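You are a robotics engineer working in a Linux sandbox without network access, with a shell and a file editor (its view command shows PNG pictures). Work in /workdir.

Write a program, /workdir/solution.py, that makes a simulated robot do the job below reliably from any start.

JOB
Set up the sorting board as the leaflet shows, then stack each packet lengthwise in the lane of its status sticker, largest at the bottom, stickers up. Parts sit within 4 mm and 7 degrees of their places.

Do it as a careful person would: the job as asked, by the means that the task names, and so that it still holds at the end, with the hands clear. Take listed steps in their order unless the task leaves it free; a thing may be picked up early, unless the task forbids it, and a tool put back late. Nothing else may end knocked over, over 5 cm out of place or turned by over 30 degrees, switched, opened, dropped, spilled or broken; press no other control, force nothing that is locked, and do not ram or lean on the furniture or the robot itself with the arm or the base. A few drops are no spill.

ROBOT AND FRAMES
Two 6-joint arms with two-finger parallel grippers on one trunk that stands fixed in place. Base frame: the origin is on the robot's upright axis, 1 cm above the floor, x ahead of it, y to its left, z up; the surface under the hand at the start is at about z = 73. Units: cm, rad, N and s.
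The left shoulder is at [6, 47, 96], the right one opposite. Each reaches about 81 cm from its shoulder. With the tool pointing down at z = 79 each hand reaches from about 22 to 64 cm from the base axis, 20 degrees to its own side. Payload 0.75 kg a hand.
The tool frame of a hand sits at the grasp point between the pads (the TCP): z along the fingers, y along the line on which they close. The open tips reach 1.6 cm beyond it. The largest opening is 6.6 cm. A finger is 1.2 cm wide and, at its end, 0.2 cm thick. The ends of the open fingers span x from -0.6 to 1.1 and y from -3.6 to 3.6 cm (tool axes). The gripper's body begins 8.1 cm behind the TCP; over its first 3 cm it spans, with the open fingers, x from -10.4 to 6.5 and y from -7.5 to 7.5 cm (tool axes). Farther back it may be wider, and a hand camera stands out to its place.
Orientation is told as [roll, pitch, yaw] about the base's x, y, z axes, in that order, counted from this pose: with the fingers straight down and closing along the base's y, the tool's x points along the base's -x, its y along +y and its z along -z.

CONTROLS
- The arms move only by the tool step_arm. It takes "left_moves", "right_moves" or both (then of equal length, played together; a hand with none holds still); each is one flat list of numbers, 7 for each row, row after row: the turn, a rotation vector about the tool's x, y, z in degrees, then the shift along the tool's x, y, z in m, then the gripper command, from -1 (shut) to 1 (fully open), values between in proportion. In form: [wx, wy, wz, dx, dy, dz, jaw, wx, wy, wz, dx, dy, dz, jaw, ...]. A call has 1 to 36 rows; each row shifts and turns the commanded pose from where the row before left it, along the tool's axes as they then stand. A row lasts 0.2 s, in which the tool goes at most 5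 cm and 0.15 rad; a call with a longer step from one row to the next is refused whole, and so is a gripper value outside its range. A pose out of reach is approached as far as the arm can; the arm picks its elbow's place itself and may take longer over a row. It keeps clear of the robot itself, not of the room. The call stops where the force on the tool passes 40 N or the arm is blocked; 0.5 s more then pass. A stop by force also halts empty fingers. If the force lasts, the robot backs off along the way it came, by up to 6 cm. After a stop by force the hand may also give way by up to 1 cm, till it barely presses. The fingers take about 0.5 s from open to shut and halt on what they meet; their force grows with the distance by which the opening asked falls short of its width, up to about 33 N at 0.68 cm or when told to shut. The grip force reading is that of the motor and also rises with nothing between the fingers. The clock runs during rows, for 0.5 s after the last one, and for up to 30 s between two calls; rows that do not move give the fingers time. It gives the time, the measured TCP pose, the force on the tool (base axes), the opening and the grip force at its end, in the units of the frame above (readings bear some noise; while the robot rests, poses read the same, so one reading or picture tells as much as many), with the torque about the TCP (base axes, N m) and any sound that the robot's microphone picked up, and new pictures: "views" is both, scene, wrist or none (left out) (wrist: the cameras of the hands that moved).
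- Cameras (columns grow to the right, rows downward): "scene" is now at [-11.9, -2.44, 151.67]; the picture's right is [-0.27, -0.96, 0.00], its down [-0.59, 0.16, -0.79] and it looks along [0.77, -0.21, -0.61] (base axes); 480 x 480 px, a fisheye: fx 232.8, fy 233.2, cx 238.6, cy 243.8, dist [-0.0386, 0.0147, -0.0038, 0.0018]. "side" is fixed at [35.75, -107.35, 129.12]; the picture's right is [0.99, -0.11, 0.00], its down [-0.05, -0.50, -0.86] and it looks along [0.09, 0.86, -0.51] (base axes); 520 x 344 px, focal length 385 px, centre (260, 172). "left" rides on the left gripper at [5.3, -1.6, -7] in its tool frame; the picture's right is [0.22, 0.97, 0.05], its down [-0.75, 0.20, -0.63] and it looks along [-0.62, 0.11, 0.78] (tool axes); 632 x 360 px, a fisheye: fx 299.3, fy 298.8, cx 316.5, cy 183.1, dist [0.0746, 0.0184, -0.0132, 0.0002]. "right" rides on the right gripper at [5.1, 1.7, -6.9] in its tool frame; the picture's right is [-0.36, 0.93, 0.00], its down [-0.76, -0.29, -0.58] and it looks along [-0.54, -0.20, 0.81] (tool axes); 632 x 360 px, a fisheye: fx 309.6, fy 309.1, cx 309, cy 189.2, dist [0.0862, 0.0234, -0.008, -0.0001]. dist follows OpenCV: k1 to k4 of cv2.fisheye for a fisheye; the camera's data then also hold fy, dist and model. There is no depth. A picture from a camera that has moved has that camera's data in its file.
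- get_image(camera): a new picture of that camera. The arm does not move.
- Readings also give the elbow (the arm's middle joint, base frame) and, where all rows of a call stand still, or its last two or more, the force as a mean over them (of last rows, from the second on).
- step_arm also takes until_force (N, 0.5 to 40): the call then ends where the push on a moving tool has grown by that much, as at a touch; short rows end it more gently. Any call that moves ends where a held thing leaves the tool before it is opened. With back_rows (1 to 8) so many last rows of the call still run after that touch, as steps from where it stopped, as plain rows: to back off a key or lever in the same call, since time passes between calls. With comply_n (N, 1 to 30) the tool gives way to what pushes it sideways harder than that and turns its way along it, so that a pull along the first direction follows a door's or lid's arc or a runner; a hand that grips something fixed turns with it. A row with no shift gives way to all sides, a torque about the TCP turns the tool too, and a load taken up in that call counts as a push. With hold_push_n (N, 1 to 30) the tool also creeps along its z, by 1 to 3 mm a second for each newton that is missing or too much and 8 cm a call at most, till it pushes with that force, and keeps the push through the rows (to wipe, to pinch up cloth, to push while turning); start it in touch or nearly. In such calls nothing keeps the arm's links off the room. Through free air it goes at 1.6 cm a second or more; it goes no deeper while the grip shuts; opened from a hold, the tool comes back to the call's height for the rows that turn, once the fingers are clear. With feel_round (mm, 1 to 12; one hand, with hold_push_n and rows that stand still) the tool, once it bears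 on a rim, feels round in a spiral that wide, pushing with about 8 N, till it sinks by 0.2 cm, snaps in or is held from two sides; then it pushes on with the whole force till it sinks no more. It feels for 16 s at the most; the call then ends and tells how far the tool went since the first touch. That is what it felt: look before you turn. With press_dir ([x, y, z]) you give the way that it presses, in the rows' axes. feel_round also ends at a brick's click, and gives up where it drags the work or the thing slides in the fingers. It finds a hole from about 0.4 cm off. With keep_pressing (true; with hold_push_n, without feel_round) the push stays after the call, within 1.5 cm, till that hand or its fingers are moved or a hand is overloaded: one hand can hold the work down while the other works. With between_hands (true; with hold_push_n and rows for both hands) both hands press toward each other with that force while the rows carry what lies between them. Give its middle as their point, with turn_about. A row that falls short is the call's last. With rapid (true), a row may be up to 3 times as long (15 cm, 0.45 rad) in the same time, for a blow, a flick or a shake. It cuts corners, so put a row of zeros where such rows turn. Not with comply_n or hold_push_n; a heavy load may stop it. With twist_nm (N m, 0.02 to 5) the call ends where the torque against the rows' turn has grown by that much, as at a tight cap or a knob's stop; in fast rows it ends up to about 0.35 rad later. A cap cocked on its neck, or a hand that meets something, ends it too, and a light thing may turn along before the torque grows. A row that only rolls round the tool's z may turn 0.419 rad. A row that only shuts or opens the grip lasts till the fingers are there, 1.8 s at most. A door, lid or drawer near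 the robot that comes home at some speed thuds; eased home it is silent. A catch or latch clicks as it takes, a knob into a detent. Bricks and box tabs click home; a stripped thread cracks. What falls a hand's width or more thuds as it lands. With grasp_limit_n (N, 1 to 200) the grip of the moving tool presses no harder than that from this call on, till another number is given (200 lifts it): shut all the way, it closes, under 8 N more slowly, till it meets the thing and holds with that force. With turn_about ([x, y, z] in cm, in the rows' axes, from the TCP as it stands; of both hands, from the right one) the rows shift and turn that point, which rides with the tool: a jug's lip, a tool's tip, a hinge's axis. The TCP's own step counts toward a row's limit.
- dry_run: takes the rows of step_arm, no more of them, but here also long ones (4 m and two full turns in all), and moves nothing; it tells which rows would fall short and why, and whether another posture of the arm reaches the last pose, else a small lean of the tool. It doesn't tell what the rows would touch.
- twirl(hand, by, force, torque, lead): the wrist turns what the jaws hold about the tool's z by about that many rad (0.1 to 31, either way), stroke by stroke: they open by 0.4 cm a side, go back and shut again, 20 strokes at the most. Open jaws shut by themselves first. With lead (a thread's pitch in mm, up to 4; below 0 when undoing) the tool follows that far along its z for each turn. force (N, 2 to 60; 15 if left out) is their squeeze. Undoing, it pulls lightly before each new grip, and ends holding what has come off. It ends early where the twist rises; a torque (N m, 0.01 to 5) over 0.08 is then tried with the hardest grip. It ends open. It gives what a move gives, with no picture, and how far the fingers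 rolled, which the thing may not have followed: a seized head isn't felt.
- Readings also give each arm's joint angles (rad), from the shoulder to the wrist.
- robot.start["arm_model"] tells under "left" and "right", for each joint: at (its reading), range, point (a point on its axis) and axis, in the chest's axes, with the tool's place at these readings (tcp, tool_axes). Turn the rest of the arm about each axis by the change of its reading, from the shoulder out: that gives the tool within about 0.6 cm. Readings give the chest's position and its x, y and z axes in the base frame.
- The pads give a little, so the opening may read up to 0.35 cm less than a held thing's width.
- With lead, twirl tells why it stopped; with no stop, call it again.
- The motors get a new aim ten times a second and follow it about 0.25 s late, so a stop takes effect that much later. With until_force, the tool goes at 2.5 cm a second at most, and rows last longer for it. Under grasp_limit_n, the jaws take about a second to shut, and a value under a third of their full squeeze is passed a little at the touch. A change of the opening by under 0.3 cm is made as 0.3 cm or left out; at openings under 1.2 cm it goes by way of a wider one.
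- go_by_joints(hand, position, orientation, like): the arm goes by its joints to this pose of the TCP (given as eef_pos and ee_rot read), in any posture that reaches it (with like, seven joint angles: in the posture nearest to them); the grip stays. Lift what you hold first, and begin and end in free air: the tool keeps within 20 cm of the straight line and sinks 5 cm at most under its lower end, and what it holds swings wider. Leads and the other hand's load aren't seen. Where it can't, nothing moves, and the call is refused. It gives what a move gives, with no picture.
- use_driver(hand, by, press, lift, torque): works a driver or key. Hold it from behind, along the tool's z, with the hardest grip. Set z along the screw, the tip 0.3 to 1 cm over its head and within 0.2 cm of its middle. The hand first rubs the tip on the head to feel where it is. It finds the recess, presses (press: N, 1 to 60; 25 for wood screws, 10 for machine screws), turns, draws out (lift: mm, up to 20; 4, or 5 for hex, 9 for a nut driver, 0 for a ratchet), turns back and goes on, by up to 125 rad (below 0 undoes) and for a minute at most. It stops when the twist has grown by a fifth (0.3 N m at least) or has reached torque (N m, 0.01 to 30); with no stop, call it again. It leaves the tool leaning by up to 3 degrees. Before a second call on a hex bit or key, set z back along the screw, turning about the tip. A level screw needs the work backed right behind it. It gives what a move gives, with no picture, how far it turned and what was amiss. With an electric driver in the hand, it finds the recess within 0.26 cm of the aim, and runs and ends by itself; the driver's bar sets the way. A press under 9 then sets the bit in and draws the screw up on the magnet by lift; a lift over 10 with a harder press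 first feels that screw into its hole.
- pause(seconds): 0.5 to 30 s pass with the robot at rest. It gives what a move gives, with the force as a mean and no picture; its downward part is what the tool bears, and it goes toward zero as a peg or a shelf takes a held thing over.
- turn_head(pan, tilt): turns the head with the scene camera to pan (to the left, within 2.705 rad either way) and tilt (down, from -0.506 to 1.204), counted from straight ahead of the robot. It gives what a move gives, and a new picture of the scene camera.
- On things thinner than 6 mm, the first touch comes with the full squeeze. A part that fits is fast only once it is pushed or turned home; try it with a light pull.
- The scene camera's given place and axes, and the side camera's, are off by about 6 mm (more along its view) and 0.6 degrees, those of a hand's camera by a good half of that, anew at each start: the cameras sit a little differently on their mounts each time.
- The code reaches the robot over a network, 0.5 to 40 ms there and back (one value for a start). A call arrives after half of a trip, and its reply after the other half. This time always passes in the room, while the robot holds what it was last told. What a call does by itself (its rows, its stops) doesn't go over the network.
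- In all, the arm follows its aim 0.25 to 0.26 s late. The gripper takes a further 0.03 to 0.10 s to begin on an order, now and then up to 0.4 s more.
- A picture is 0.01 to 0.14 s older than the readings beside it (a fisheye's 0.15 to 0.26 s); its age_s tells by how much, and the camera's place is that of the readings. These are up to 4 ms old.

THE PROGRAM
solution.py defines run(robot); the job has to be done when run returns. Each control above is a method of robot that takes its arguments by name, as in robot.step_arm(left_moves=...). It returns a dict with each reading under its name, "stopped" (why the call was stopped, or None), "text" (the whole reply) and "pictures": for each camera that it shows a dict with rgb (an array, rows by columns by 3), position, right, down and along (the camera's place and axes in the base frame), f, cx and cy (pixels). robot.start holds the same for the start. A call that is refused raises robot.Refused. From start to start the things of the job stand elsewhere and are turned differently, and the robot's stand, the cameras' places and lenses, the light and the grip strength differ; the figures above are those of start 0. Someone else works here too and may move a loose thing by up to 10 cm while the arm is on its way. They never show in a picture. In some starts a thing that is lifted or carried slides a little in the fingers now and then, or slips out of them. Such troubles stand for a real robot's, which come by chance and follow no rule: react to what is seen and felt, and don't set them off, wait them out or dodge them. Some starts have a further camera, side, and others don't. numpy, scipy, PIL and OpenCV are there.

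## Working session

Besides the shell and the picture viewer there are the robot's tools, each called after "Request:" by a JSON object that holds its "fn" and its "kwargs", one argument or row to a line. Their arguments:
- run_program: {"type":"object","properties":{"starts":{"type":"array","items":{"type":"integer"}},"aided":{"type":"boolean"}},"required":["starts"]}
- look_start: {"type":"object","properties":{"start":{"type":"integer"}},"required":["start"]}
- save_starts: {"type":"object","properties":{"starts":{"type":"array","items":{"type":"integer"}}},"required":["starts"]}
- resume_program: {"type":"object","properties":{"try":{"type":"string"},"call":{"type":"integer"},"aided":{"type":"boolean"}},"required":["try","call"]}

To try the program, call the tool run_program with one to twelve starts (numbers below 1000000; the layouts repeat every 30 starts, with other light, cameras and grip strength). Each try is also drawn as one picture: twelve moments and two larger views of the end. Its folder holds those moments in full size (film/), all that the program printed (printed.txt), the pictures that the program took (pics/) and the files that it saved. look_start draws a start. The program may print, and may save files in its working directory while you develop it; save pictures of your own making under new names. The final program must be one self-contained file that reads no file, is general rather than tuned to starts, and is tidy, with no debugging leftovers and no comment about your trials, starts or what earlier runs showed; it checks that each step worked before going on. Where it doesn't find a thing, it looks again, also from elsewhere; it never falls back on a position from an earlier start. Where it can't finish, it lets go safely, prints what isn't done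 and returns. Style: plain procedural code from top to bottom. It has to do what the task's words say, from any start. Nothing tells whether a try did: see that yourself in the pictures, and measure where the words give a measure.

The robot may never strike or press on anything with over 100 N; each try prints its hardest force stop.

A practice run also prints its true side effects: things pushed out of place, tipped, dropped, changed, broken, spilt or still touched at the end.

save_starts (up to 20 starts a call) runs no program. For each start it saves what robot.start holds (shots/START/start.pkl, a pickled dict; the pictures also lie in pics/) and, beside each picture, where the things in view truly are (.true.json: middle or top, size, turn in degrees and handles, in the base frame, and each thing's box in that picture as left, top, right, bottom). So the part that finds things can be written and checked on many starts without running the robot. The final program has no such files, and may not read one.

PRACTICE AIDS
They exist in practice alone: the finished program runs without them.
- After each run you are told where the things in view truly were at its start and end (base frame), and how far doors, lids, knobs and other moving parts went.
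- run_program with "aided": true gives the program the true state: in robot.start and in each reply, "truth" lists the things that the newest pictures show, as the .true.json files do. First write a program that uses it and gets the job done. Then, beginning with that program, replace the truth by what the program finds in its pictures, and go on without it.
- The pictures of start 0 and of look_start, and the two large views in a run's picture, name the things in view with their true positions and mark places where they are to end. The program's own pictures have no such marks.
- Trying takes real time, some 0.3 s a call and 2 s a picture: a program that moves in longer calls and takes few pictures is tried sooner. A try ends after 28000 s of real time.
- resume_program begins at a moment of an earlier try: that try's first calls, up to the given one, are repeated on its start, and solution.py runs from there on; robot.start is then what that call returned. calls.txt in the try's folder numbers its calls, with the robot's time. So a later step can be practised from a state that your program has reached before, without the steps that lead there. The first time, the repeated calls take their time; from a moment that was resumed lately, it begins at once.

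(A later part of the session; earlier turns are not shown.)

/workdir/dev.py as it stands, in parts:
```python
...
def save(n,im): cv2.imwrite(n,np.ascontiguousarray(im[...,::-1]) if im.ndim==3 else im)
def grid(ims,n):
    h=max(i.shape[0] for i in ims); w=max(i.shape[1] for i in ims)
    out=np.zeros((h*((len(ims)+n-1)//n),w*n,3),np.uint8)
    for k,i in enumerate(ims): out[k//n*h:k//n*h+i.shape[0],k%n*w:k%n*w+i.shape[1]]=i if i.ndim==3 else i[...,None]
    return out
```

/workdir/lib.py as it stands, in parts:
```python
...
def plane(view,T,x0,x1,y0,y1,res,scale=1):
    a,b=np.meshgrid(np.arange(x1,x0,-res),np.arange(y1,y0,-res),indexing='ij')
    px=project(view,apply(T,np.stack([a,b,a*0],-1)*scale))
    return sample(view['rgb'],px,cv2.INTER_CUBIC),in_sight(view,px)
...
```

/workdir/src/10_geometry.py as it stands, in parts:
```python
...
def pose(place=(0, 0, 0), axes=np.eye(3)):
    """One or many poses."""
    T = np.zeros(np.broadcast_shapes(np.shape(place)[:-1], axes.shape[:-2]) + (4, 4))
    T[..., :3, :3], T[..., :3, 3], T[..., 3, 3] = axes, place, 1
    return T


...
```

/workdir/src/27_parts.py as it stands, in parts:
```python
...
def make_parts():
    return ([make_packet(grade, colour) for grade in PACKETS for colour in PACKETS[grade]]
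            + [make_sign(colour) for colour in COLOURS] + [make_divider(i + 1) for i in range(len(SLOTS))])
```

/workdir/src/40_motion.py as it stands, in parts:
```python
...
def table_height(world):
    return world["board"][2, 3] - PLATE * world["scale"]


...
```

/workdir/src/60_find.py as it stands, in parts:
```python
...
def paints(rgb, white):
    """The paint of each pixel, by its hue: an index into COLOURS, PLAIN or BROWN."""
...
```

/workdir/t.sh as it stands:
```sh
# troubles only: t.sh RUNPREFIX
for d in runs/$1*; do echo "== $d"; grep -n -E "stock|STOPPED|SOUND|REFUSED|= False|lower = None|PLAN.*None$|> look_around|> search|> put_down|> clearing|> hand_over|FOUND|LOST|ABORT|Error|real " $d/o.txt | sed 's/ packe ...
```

```bash
cd /workdir && sh t.sh 019 | grep -v "take.*False"; grep -h -A1 -E "pinch.*sign" runs/019*/o.txt | grep -v "^--" | cut -d'#' -f2 | sed 's/  */ /g' | cut -c1-100; grep -h -B1 -E "pinch.*sign" runs/019*/o.txt | grep set_jaws | sed 's/.*open//' | tr '\n' ';'
```

```text
== runs/019_start51
1 #97 stock True k 0.997 [60.25 -5.96 74.38] -3.0 ['yellow', 'blue', 'green', 'red'] missing []
334:ABORT end
339:END 675.4 #302 real 583 cpu 55
ys:1/0.4 bs:1/1.0 gs:1/1.2 rs:1/2.6 
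== runs/019_start73
1 #101 stock True k 0.938 [ 56.5 -18.31 75.47] -6.9 ['yellow', 'blue', 'green', 'red'] missing []
102 #166 STOPPED stopped in row 10 (left hand): the held thing left the tool; the commanded pose is now the measured one
103 #166 glide left 1.20 = False calls 1 mm [ -0.8 -0.3 -10.1] deg 0.3 F [-13. 5. 0.]
110 #169 > search green sign
111 #169 > look_around [68.8 13.1 86.1]
152 #180 FOUND green sign [68.59 10.72 76.48] up [ 0.97 0.02 -0.24]
156 #180 PLAN green sign None
203 #217 PLAN green sign None
238 #244 lower = None 
240 #245 deliver = False 
270 #266 PLAN green sign None
271 #266 > clearing_move green sign
329 #293 > hand_over left move(l[l-0 tip[0. 0. 3.2] r0 c3.6] -> r[l-22 tip[ 0. -1.5 4.4] r0 c0.7] at [29.5 3. 95.9] yaw 61 last False c10.6)
524:ABORT end
530:END 908.6 #432 real 776 cpu 68
mr:1/486.8 ys:1/0.3 bs:1/0.8 gs:2/0.9 rs:2/0.2 
== runs/019_start78
1 #99 stock True k 0.962 [55.59 -5.6 74.36] -6.5 ['yellow', 'blue', 'green', 'red'] missing []
342:ABORT end
347:END 693.0 #306 real 583 cpu 54
ys:1/1.9 bs:1/1.1 gs:1/1.2 rs:1/1.3 
== runs/019_start93
1 #107 stock True k 1.020 [61.54 -2.86 74.05] -1.6 ['yellow', 'blue', 'green', 'red'] missing []
15 #115 STOPPED stopped in row 10 (left hand): the held thing left the tool; the commanded pose is now the measured one
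16 #115 glide left 1.20 = False calls 1 mm [-0.9 -0.2 -8.3] deg 0.3 F [11. 1. -0.]
23 #118 > search red sign
24 #118 > look_around [71. 38.7 83.8]
67 #129 FOUND red sign [76.72 38.52 73.47] up [0.97 0.01 0.26]
71 #129 PLAN red sign None
82 #139 settle right [0.2 0.2 0.3] = False calls 6 mm [6. 0.7 8.2] deg 2.4 F [-9. 1. -2.]
85 #140 > look_around [ 69.3 -44. 76.2]
96 #150 PLAN red sign None
146 #180 PLAN red sign None
194 #213 PLAN red sign None
240 #241 PLAN red sign None
285 #269 PLAN red sign None
286 #269 > clearing_move red sign
288 #269 PLAN red sign None
290 #269 PLAN red sign None
292 #269 PLAN red sign None
294 #269 PLAN red sign None
296 #269 PLAN red sign None
442:ABORT end
447:END 791.1 #359 real 661 cpu 69
ys:2/2.7 bs:1/1.5 gs:2/1.3 rs:1/610.0 
104 pinch right green sign r[l-15 tip[0. 0. 3.8] r-8 c1.5] = True 
105 glide right 1.20 = True calls 1 mm [-0.4 0.5 2.1] deg 0.5 F [ 5. -0. -4.]
132 pinch right red sign r[l-15 tip[0. 0. 3.8] r-8 c1.6] = True 
133 glide right 1.20 = True calls 1 mm [-0.4 -0.9 1.6] deg 0.4 F [-3. -0. -5.]
159 pinch left yellow sign l[l22 tip[0. 0. 3.8] r16 c2.7] = True 
160 glide left 1.20 = True calls 1 mm [ 0.6 0.2 -0.2] deg 0.2 F [-2. -0. -4.]
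190 pinch left blue sign l[l-30 tip[0. 1.6 4.3] r20 c4.3] = True 
191 glide left 1.20 = True calls 1 mm [1.4 0. 5.5] deg 0.4 F [-4. 0. -4.]
108 pinch left red sign l[l45 tip[ 0. -1.5 3.9] r-20 c4.0] = True 
109 glide left 1.20 = True calls 1 mm [-1.5 -1.2 -1.8] deg 0.5 F [ 1. 0. -5.]
137 pinch right red sign r[l-22 tip[0. 0. 3.4] r0 c0.4] = True 
138 glide right 1.20 = True calls 1 mm [ 0.4 1. -0.5] deg 0.2 F [ 1. -0. -4.]
165 pinch left green sign l[l-45 tip[0. 1.5 4.4] r-28 c6.3] = True 
166 STOPPED stopped in row 10 (left hand): the held thing left the tool; the commanded pose is now t
193 pinch right blue sign r[l7 tip[0. 0. 3.4] r0 c0.2] = True 
194 glide right 1.20 = True calls 1 mm [-0.4 -0.4 0.8] deg 0.3 F [ 0. 0. -6.]
228 pinch right yellow sign r[l-22 tip[0. 0. 3.4] r0 c0.3] = True 
229 glide right 1.20 = True calls 1 mm [-1.6 0.1 -1.1] deg 0.5 F [ 0. 0. -6.]
292 pinch left green sign l[l-0 tip[0. 0. 3.2] r0 c3.6] = True 
293 glide left 1.20 = True calls 1 mm [-0.1 -0.2 1.2] deg 0.3 F [ 7. -6. -4.]
306 pinch right green sign r[l-22 tip[ 0. -1.5 4.4] r0 c0.7] = True 
307 set_jaws left 6.60 = True open 6.60 N 0.2
105 pinch right red sign r[l7 tip[0. 0. 3.6] r0 c0.2] = True 
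106 glide right 1.20 = True calls 1 mm [ 1.5 -0. -2. ] deg 0.2 F [-1. 0. -6.]
132 pinch right blue sign r[l-22 tip[0. 0.5 3.6] r0 c0.3] = True 
133 glide right 1.20 = True calls 1 mm [-0.4 -0.5 -1.5] deg 0.3 F [-1. 1. -5.]
159 pinch left yellow sign l[l-15 tip[0. 0. 3.6] r20 c3.5] = True 
160 glide left 1.20 = True calls 1 mm [-0.4 0.1 -0.7] deg 0.4 F [-0. 1. -4.]
189 pinch left green sign l[l38 tip[ 0. -2.1 3.6] r-20 c4.0] = True 
190 glide left 1.20 = True calls 1 mm [ 0.6 -0.1 -0.8] deg 0.2 F [-1. -1. -4.]
114 pinch left red sign l[l30 tip[0. 0. 3.9] r20 c3.5] = True 
115 STOPPED stopped in row 10 (left hand): the held thing left the tool; the commanded pose is now t
159 pinch right green sign r[l15 tip[0. 0. 3.9] r-12 c2.3] = True 
160 glide right 1.20 = True calls 1 mm [ 1.6 -0.3 0.6] deg 0.1 F [ 1. -1. -6.]
190 pinch right blue sign r[l38 tip[ 0. -0.6 4.4] r12 c2.6] = True 
191 glide right 1.20 = True calls 1 mm [ 0.8 0.7 -4.1] deg 0.4 F [ 2. 0. -5.]
221 pinch left yellow sign l[l30 tip[0. 0.6 4.4] r-24 c4.6] = True 
222 glide left 1.20 = True calls 1 mm [-1. 1.3 -1.8] deg 0.5 F [-1. 0. -5.]
250 pinch left yellow sign l[l15 tip[0. 0. 3.9] r0 c0.3] = True 
251 glide left 1.20 = True calls 1 mm [-0. 0.8 -0.5] deg 0.3 F [-2. 0. -5.]
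 0.45 N 7.3; 0.49 N 5.1; 0.59 N 7.6; 0.88 N 4.2; 0.95 N 5.6; 0.35 N 29.8; 1.17 N 9.6; 0.35 N 30.1; 0.35 N 29.9; 5.90 N 30.1; 0.35 N 30.5; 0.36 N 32.7; 0.36 N 32.9; 0.43 N 8.0; 0.43 N 8.9; 1.13 N 11.5; 0.55 N 8.7; 0.77 N 5.4; 0.46 N 6.9; 0.38 N 32.9;
```

```bash
cd /workdir && cat >> lib.py <<'EOF'
def lost_case(f):
    L=pickle.load(open('/workdir/runs/'+f+'.pkl','rb')); w=L['w']; V=[{**v,**{k:cv2.imdecode(v[k],-1) for k in('rgb','free')}} for v in L['views']]
    for v in V: v['paint']=paints(v['rgb'],w['arms'][v['hand']]['white'])
    for p,q in zip(w['parts'],make_parts()): p.update({k:v for k,v in q.items() if k not in p or k in('edges','skin','boxes','opaque','rests')})
    return L,w,V
EOF
cat > m65.py <<'EOF'
from lib import *
L,w,V=lost_case('017_start38/lost_383'); k=w['scale']; th=table_height(w)
B=[b for b in w['racks'][::2]]; T=min(B,key=lambda b:np.linalg.norm(b[0][:2,3]-[74,-50]))[0].copy(); T[2,3]=th; print(T[:3,3])
ims=[]
for z in (0.5,1.0,1.2,1.4,1.6,1.8):
    A=[plane(v,T@pose((0,0,z*k)),-1.5,3.5,-5,5,.025,k) for v in V]; m=sum(a*o[...,None] for a,o in A)/(sum(o for a,o in A)[...,None]+1e-6)
    im=np.ascontiguousarray(m.astype(np.uint8)); cv2.putText(im,str(z),(4,16),0,.5,(0,0,255),2); im[::40,:6]=0; im[:6,::40]=0; ims.append(im)
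save('v/a.png',grid(ims,3))
EOF
python3 m65.py
```

```text
[ 75.42  -50.077  73.013]
```

View /workdir/v/a.png

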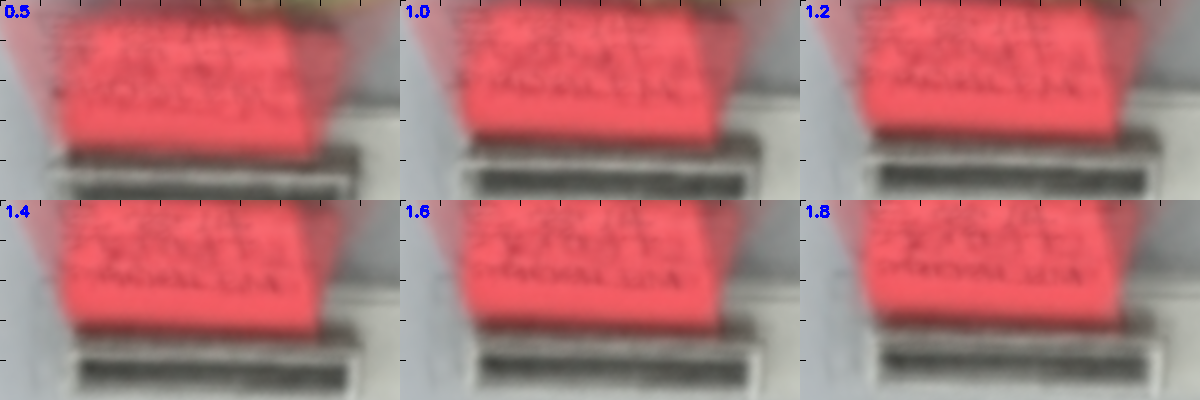

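```bash
cd /workdir && wc -l src/* && cat src/80_handle.py
```

```text
   177 src/10_geometry.py
   138 src/20_edges.py
    62 src/25_models.py
    96 src/27_parts.py
   108 src/30_arm.py
   220 src/40_motion.py
   229 src/50_calibrate.py
   200 src/60_find.py
    50 src/62_leaflet.py
    76 src/64_stock.py
   102 src/66_watch.py
    85 src/70_plan.py
   150 src/72_moves.py
   243 src/80_handle.py
   102 src/90_run.py
    34 src/kin0.py
  2072 total
# ---------------------------------------------------------------- taking and leaving parts

LIGHT, GENTLE, FIRM = 6, 12, 200


def roomiest_gap(world, arm, part, hold):
    """The opening that leaves the fingers most room between the part and its neighbours."""
    boxes, width = obstacles(world, part), hold["width"]
    return max(np.linspace(jaw_gap(width, hold["roll"]), jaw_gap(width + 1.6, hold["roll"]), 5),
               key=lambda gap: min(clearances(finger_pieces(gap), hold["tool"][None], boxes)[0], (gap - width) / 2))


def is_holding(world, arm, roll=0.0):
    return -min(0.5, arm["width"] - 0.06) < opening(world, arm) - arm["width"] < 0.5 + 2.5 * abs(roll)


def rise(world, arm, height, way=Z):
    """Straight up or along another way, slowly at first."""
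    here = tool(world, arm)
    return glide(world, arm, [shifted(here, h * way) for h in (0.2, 0.5, 1, 1.5, 2, height)], 1.2)


def squared_grip(seen, grasp):
    """The part's pose in the tool once the closing fingers have centred and squared it."""
    slip = pose(-PINCH) @ seen @ grasp @ pose(PINCH)
    return pose(PINCH + slip[:3, 3] * [1, 0, 1], turn(turn_of(slip) * Y)) @ pose(-PINCH) @ inverse(grasp)


def close_in(world, arm, goal, width, tolerance):
    """Brings the open fingers to a pose, the more exactly the less room they have beside the part."""
    tips = TIP + np.outer([1, -1], Y) * max(width / 2, 2)
    tolerance = np.array([1, 1, 1.6]) * np.clip((arm["jaw"] - width) / 4, 0.1, tolerance)
    return glide(world, arm, [goal], 0.7) and settle(world, arm, goal, tips, tolerance)


def pinch(world, arm, part, T, hold):
    """Shuts the fingers on a part in this pose. Tells whether they hold it; if not, they open again."""
    gap, roll, seen = arm["jaw"], hold.get("roll", 0.0), inverse(tool(world, arm)) @ T
    set_jaws(world, arm, 0, grasp_limit_n=GENTLE if part["kind"] == "packet" else LIGHT if roll else FIRM)
    arm["width"] = hold["width"]
    if is_holding(world, arm, roll):
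        arm.update(held=part, grip=squared_grip(seen, hold["grasp"]))
    else:
        set_jaws(world, arm, gap)
    return arm["held"] is part


def lift(world, arm, hold, gap):
    """Lifts the pinched part. Tells whether it came free; if it sticks, the fingers leave it."""
    part, start = arm["held"], tool(world, arm)[2, 3]
    if not any(rise(world, arm, HOVER) or tool(world, arm)[2, 3] > start + 2.5 for _ in range(3)):
        let_go(world, arm, gap, part["T"])
        return False
    part.update(T=None, accepted=False)
    if hold["roll"] and part["kind"] != "packet":
        set_jaws(world, arm, 0, grasp_limit_n=FIRM)
    if part["kind"] == "packet" and abs(apply(hold["grasp"], TIP)[1]) > 2.5:
        measure_grip(world, arm, None)
    return True


def take(world, part, hold):
    """Picks a part up, measuring it again on the way. Tells whether it is in the hand."""
    arm, relative = world["arms"][hold["hand"]], inverse(part["T"]) @ hold["tool"]
    gap, across = roomiest_gap(world, arm, part, hold), (part["T"] @ hold["grasp"])[:3, 1]
    up = unit(Z - across[2] * across)
    top = max((corners(box) @ up).max() for box in placed(part["boxes"], part["T"], world["scale"]))
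    above = top - (apply(hold["tool"], finger_pieces(gap)[:2]) @ up).min() + 0.6
    make_way(world, arm)
    arm["jaw"] = WIDE
    if not travel(world, arm, shifted(hold["tool"], above * up + max(HOVER - above, 2) * Z)):
        return False
    for height, tolerance in ((above, 0.17), (0, 0.22)):
        seen = confirm(world, [hand_view(world, arm)], part)
        goal, arm["jaw"] = shifted(part["T"] @ relative, height * up), gap
        if not (seen and close_in(world, arm, goal, hold["width"], tolerance)):
            rise(world, arm, HOVER - height, up)
            return False
    if hold["bite"] < 0.6:
        glide(world, arm, [shifted(goal, -0.25 * up)], 0.2, False)
    if not pinch(world, arm, part, part["T"], hold):
        rise(world, arm, HOVER, up)
        return False
    return lift(world, arm, hold, gap)


def both_views(world, arm, watcher):
    """A picture by the working hand, and one by the watching hand with the working gripper blanked out."""
    views = [hand_view(world, arm)]
    if watcher:
        views.append(hand_view(world, watcher))
        blank_out(views[1], apply(tool(world, arm), gripper_pieces(arm, opening(world, arm))), 1)
    return views


def measure_grip(world, arm, watcher):
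    """Measures how the part lies in the hand, where it may have slid or swung. Tells whether it was seen there."""
    if not is_holding(world, arm):
        return False
    views, here, thin = both_views(world, arm, watcher), tool(world, arm), arm["width"] < 1

    def fit_about(slide, swing, swung=0.0):
        guess = here @ about(PINCH, turn(swung * Y)) @ arm["grip"]
        twists = np.diag([slide, 0.04, slide, 0.08 if thin else 0.03, swing, 0.02 if thin else 0.008])
        modes = modes_about(apply(here, PINCH), guess[:3, 3], twists @ np.kron(np.eye(2), here[:3, :3].T))
        fit = fit_part(world, views, arm["held"], guess, modes)
        return {"T": fit["T"], **{key: fit[key] - 0.03 * slide - 0.06 * bool(swung) for key in ("score", "rank")}}

    fit = max(fit_about(0.15, 0.04), fit_about(0.35, 0.07), fit_about(0.7, 0.16), key=lambda fit: fit["score"])
    if fit["score"] < 0.42:
        fit = max(fit, *(fit_about(0.9, 0.13, a * DEG) for a in range(-90, 91, 20)), key=lambda fit: fit["rank"])
    if fit["score"] > GOOD_FIT:
        arm["grip"] = inverse(here) @ fit["T"]
    return fit["score"] > GOOD_FIT


def leaving_hold(world, arm, part, T):
    return list_holds(world, part, T, present_grasp(arm), False).get((arm["hand"], 0))


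def entry_path(world, arm, move):
    """Tool poses that bring a thin part into its slot: one end first, up to that end's stop, then level."""
    half, depth, paths = arm["held"]["size"][1] * world["scale"] / 2, move["depth"], []
    for end in (1, -1):
        tilt = about(end * half * Y, turn(-0.27 * end * depth / half * X))
        stages = ((tilt, -0.35, depth + 0.3), (tilt, -0.35, 0.66 * depth), (tilt, 0.22, 0.66 * depth),
                  (pose(), 0.2, 0.5 * depth), (pose(), 0, 0))
        paths.append(np.array([move["T"] @ pose(end * slide * Y + height * Z) @ T @ inverse(arm["grip"])
                               for T, slide, height in stages]))
    return max(paths, key=lambda path: reachable(arm, path).all() + solve(arm["hand"], path[1])[2])


def lower(world, arm, move, watcher, trusting):
    """Lowers the held part from above into its place. Gives the hold there, or None if it did not get in."""
    part, depth = arm["held"], move["depth"]
    for height, tolerance in ((1.0, [0.4, 0.4, 0.5]), (0, [0.13, 0.13, 0.22])):
        hold = (measure_grip(world, arm, watcher) or trusting) and leaving_hold(world, arm, part, move["T"])
        if not hold or not is_holding(world, arm):
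            return None
        path = entry_path(world, arm, move) if depth else [shifted(hold["tool"], 0.25 * Z)]
        goal, feet = shifted(path[0], height * Z), apply(arm["grip"], (CORNERS[::2] + Z / 2) * part["size"])
        if not (glide(world, arm, [goal], 0.7) and settle(world, arm, goal, feet, tolerance)):
            return None
    if depth:
        if not (glide(world, arm, path[1:2], 0.35) and glide(world, arm, path[2:], 0.35, False)):
            return None
        measure_grip(world, arm, watcher)
        ends = apply(inverse(move["T"]) @ tool(world, arm) @ arm["grip"], np.outer([0.5, -0.5], Y) * part["size"])
        if abs(ends[:, 0].mean()) > 0.6 or ends[:, 2].max() > depth - 0.7 or not is_holding(world, arm):
            return None
    return hold


def let_go(world, arm, gap, T):
    """Leaves the held part, which should come to rest in that pose, and lifts the hand off it."""
    set_jaws(world, arm, gap)
    arm["held"]["T"], arm["held"] = T, None
    rise(world, arm, HOVER)
    set_jaws(world, arm, WIDE)


def put_down(world, arm):
    """The last resort: leaves the held part, turned as it is, on the roomiest spot of the table in reach."""
    here, pieces = tool(world, arm), load_pieces(world, arm, WIDE)
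    offset = here[:3, 3] * [1, 1, 0] + (apply(here, pieces)[..., 2].min() - 0.4) * Z
    goals = pose(free_table(world) - offset) @ here
    worth = clearances(pieces, goals, kit_boxes(world) + world["racks"]) + 9 * reachable(arm, goals)
    if travel(world, arm, shifted(goals[worth.argmax()], HOVER * Z)):
        glide(world, arm, [goals[worth.argmax()]], 0.5)
    let_go(world, arm, jaw_gap(arm["width"]), tool(world, arm) @ arm["grip"])


def deliver(world, arm, move, trusting):
    """Leaves the held part in the move's place and checks it there. Tells whether the hand let go."""
    part, watcher = arm["held"], partner(world, arm)
    if not travel(world, arm, shifted(move["leave"]["tool"], HOVER * Z)):
        rise(world, arm, 2)
        measure_grip(world, arm, None)
        return False
    if arm["width"] > 1 or not go_to_see(world, watcher, part, shifted(move["T"], 3 * Z)):
        watcher = None
    hold = lower(world, arm, move, watcher, trusting)
    if not hold:
        rise(world, arm, 4)
        return False
    let_go(world, arm, roomiest_gap(world, arm, part, hold), move["T"])
    if not confirm(world, both_views(world, arm, watcher), part, any_way=part["lost_at"] is not None):
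        look_around(world, move["T"][:3, 3])
    return True


def back_off(world, arm):
    rise(world, arm, 1.5 * HOVER, -tool(world, arm)[:3, 2])


def hand_over(world, arm, move):
    """Passes the held part to the other hand in the air. Gives the arm that holds it in the end."""
    part, other, hold = arm["held"], partner(world, arm), {**move["leave"], "roll": 0.0}

    def goal(back):
        return tool(world, arm) @ arm["grip"] @ hold["grasp"] @ pose(-back * Z)

    def is_ready():
        return (measure_grip(world, arm, other)
                and room_beside(world, present_hold(arm), other["hand"], hold["grasp"][None], hold["width"])[0] > 0.3)

    if not (travel(world, arm, move["T"] @ inverse(arm["grip"])) and go_to_see(world, other, part, move["T"])
            and is_ready() and route(world, other, goal(1.5 * HOVER))[1] and travel(world, other, goal(1.5 * HOVER))):
        return arm
    other["jaw"] = jaw_gap(hold["width"] + 0.6)
    if not (all(is_ready() and close_in(world, other, goal(back), hold["width"], 0.17) for back in (4, 0))
            and pinch(world, other, part, tool(world, arm) @ arm["grip"], hold)):
        back_off(world, other)
        return arm
    set_jaws(world, arm, jaw_gap(arm["width"] + 0.6))
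    arm["held"] = None
    back_off(world, arm)
    return other


def carry(world, arm, move):
    """Brings the held part to its place, planning anew after each setback."""
    part = arm["held"]
    for attempt in range(9):
        if not is_holding(world, arm):
            set_jaws(world, arm, 0)
            if opening(world, arm) < 0.06 + 0.15 * arm["width"]:
                arm["held"], part["lost_at"] = None, tool(world, arm)[:3, 3]
                rise(world, arm, HOVER)
                return
        make_way(world, arm)
        if attempt:
            move = plan_carry(world, arm, move["direct"] and attempt < 6, move["avoid"])
        if not move or not is_holding(world, arm) or attempt == 8:
            break
        if move["leave"]["hand"] != arm["hand"]:
            arm = hand_over(world, arm, move)
        elif deliver(world, arm, move, attempt > 2):
            return
    put_down(world, arm)
    look_around(world, part["T"][:3, 3])
```

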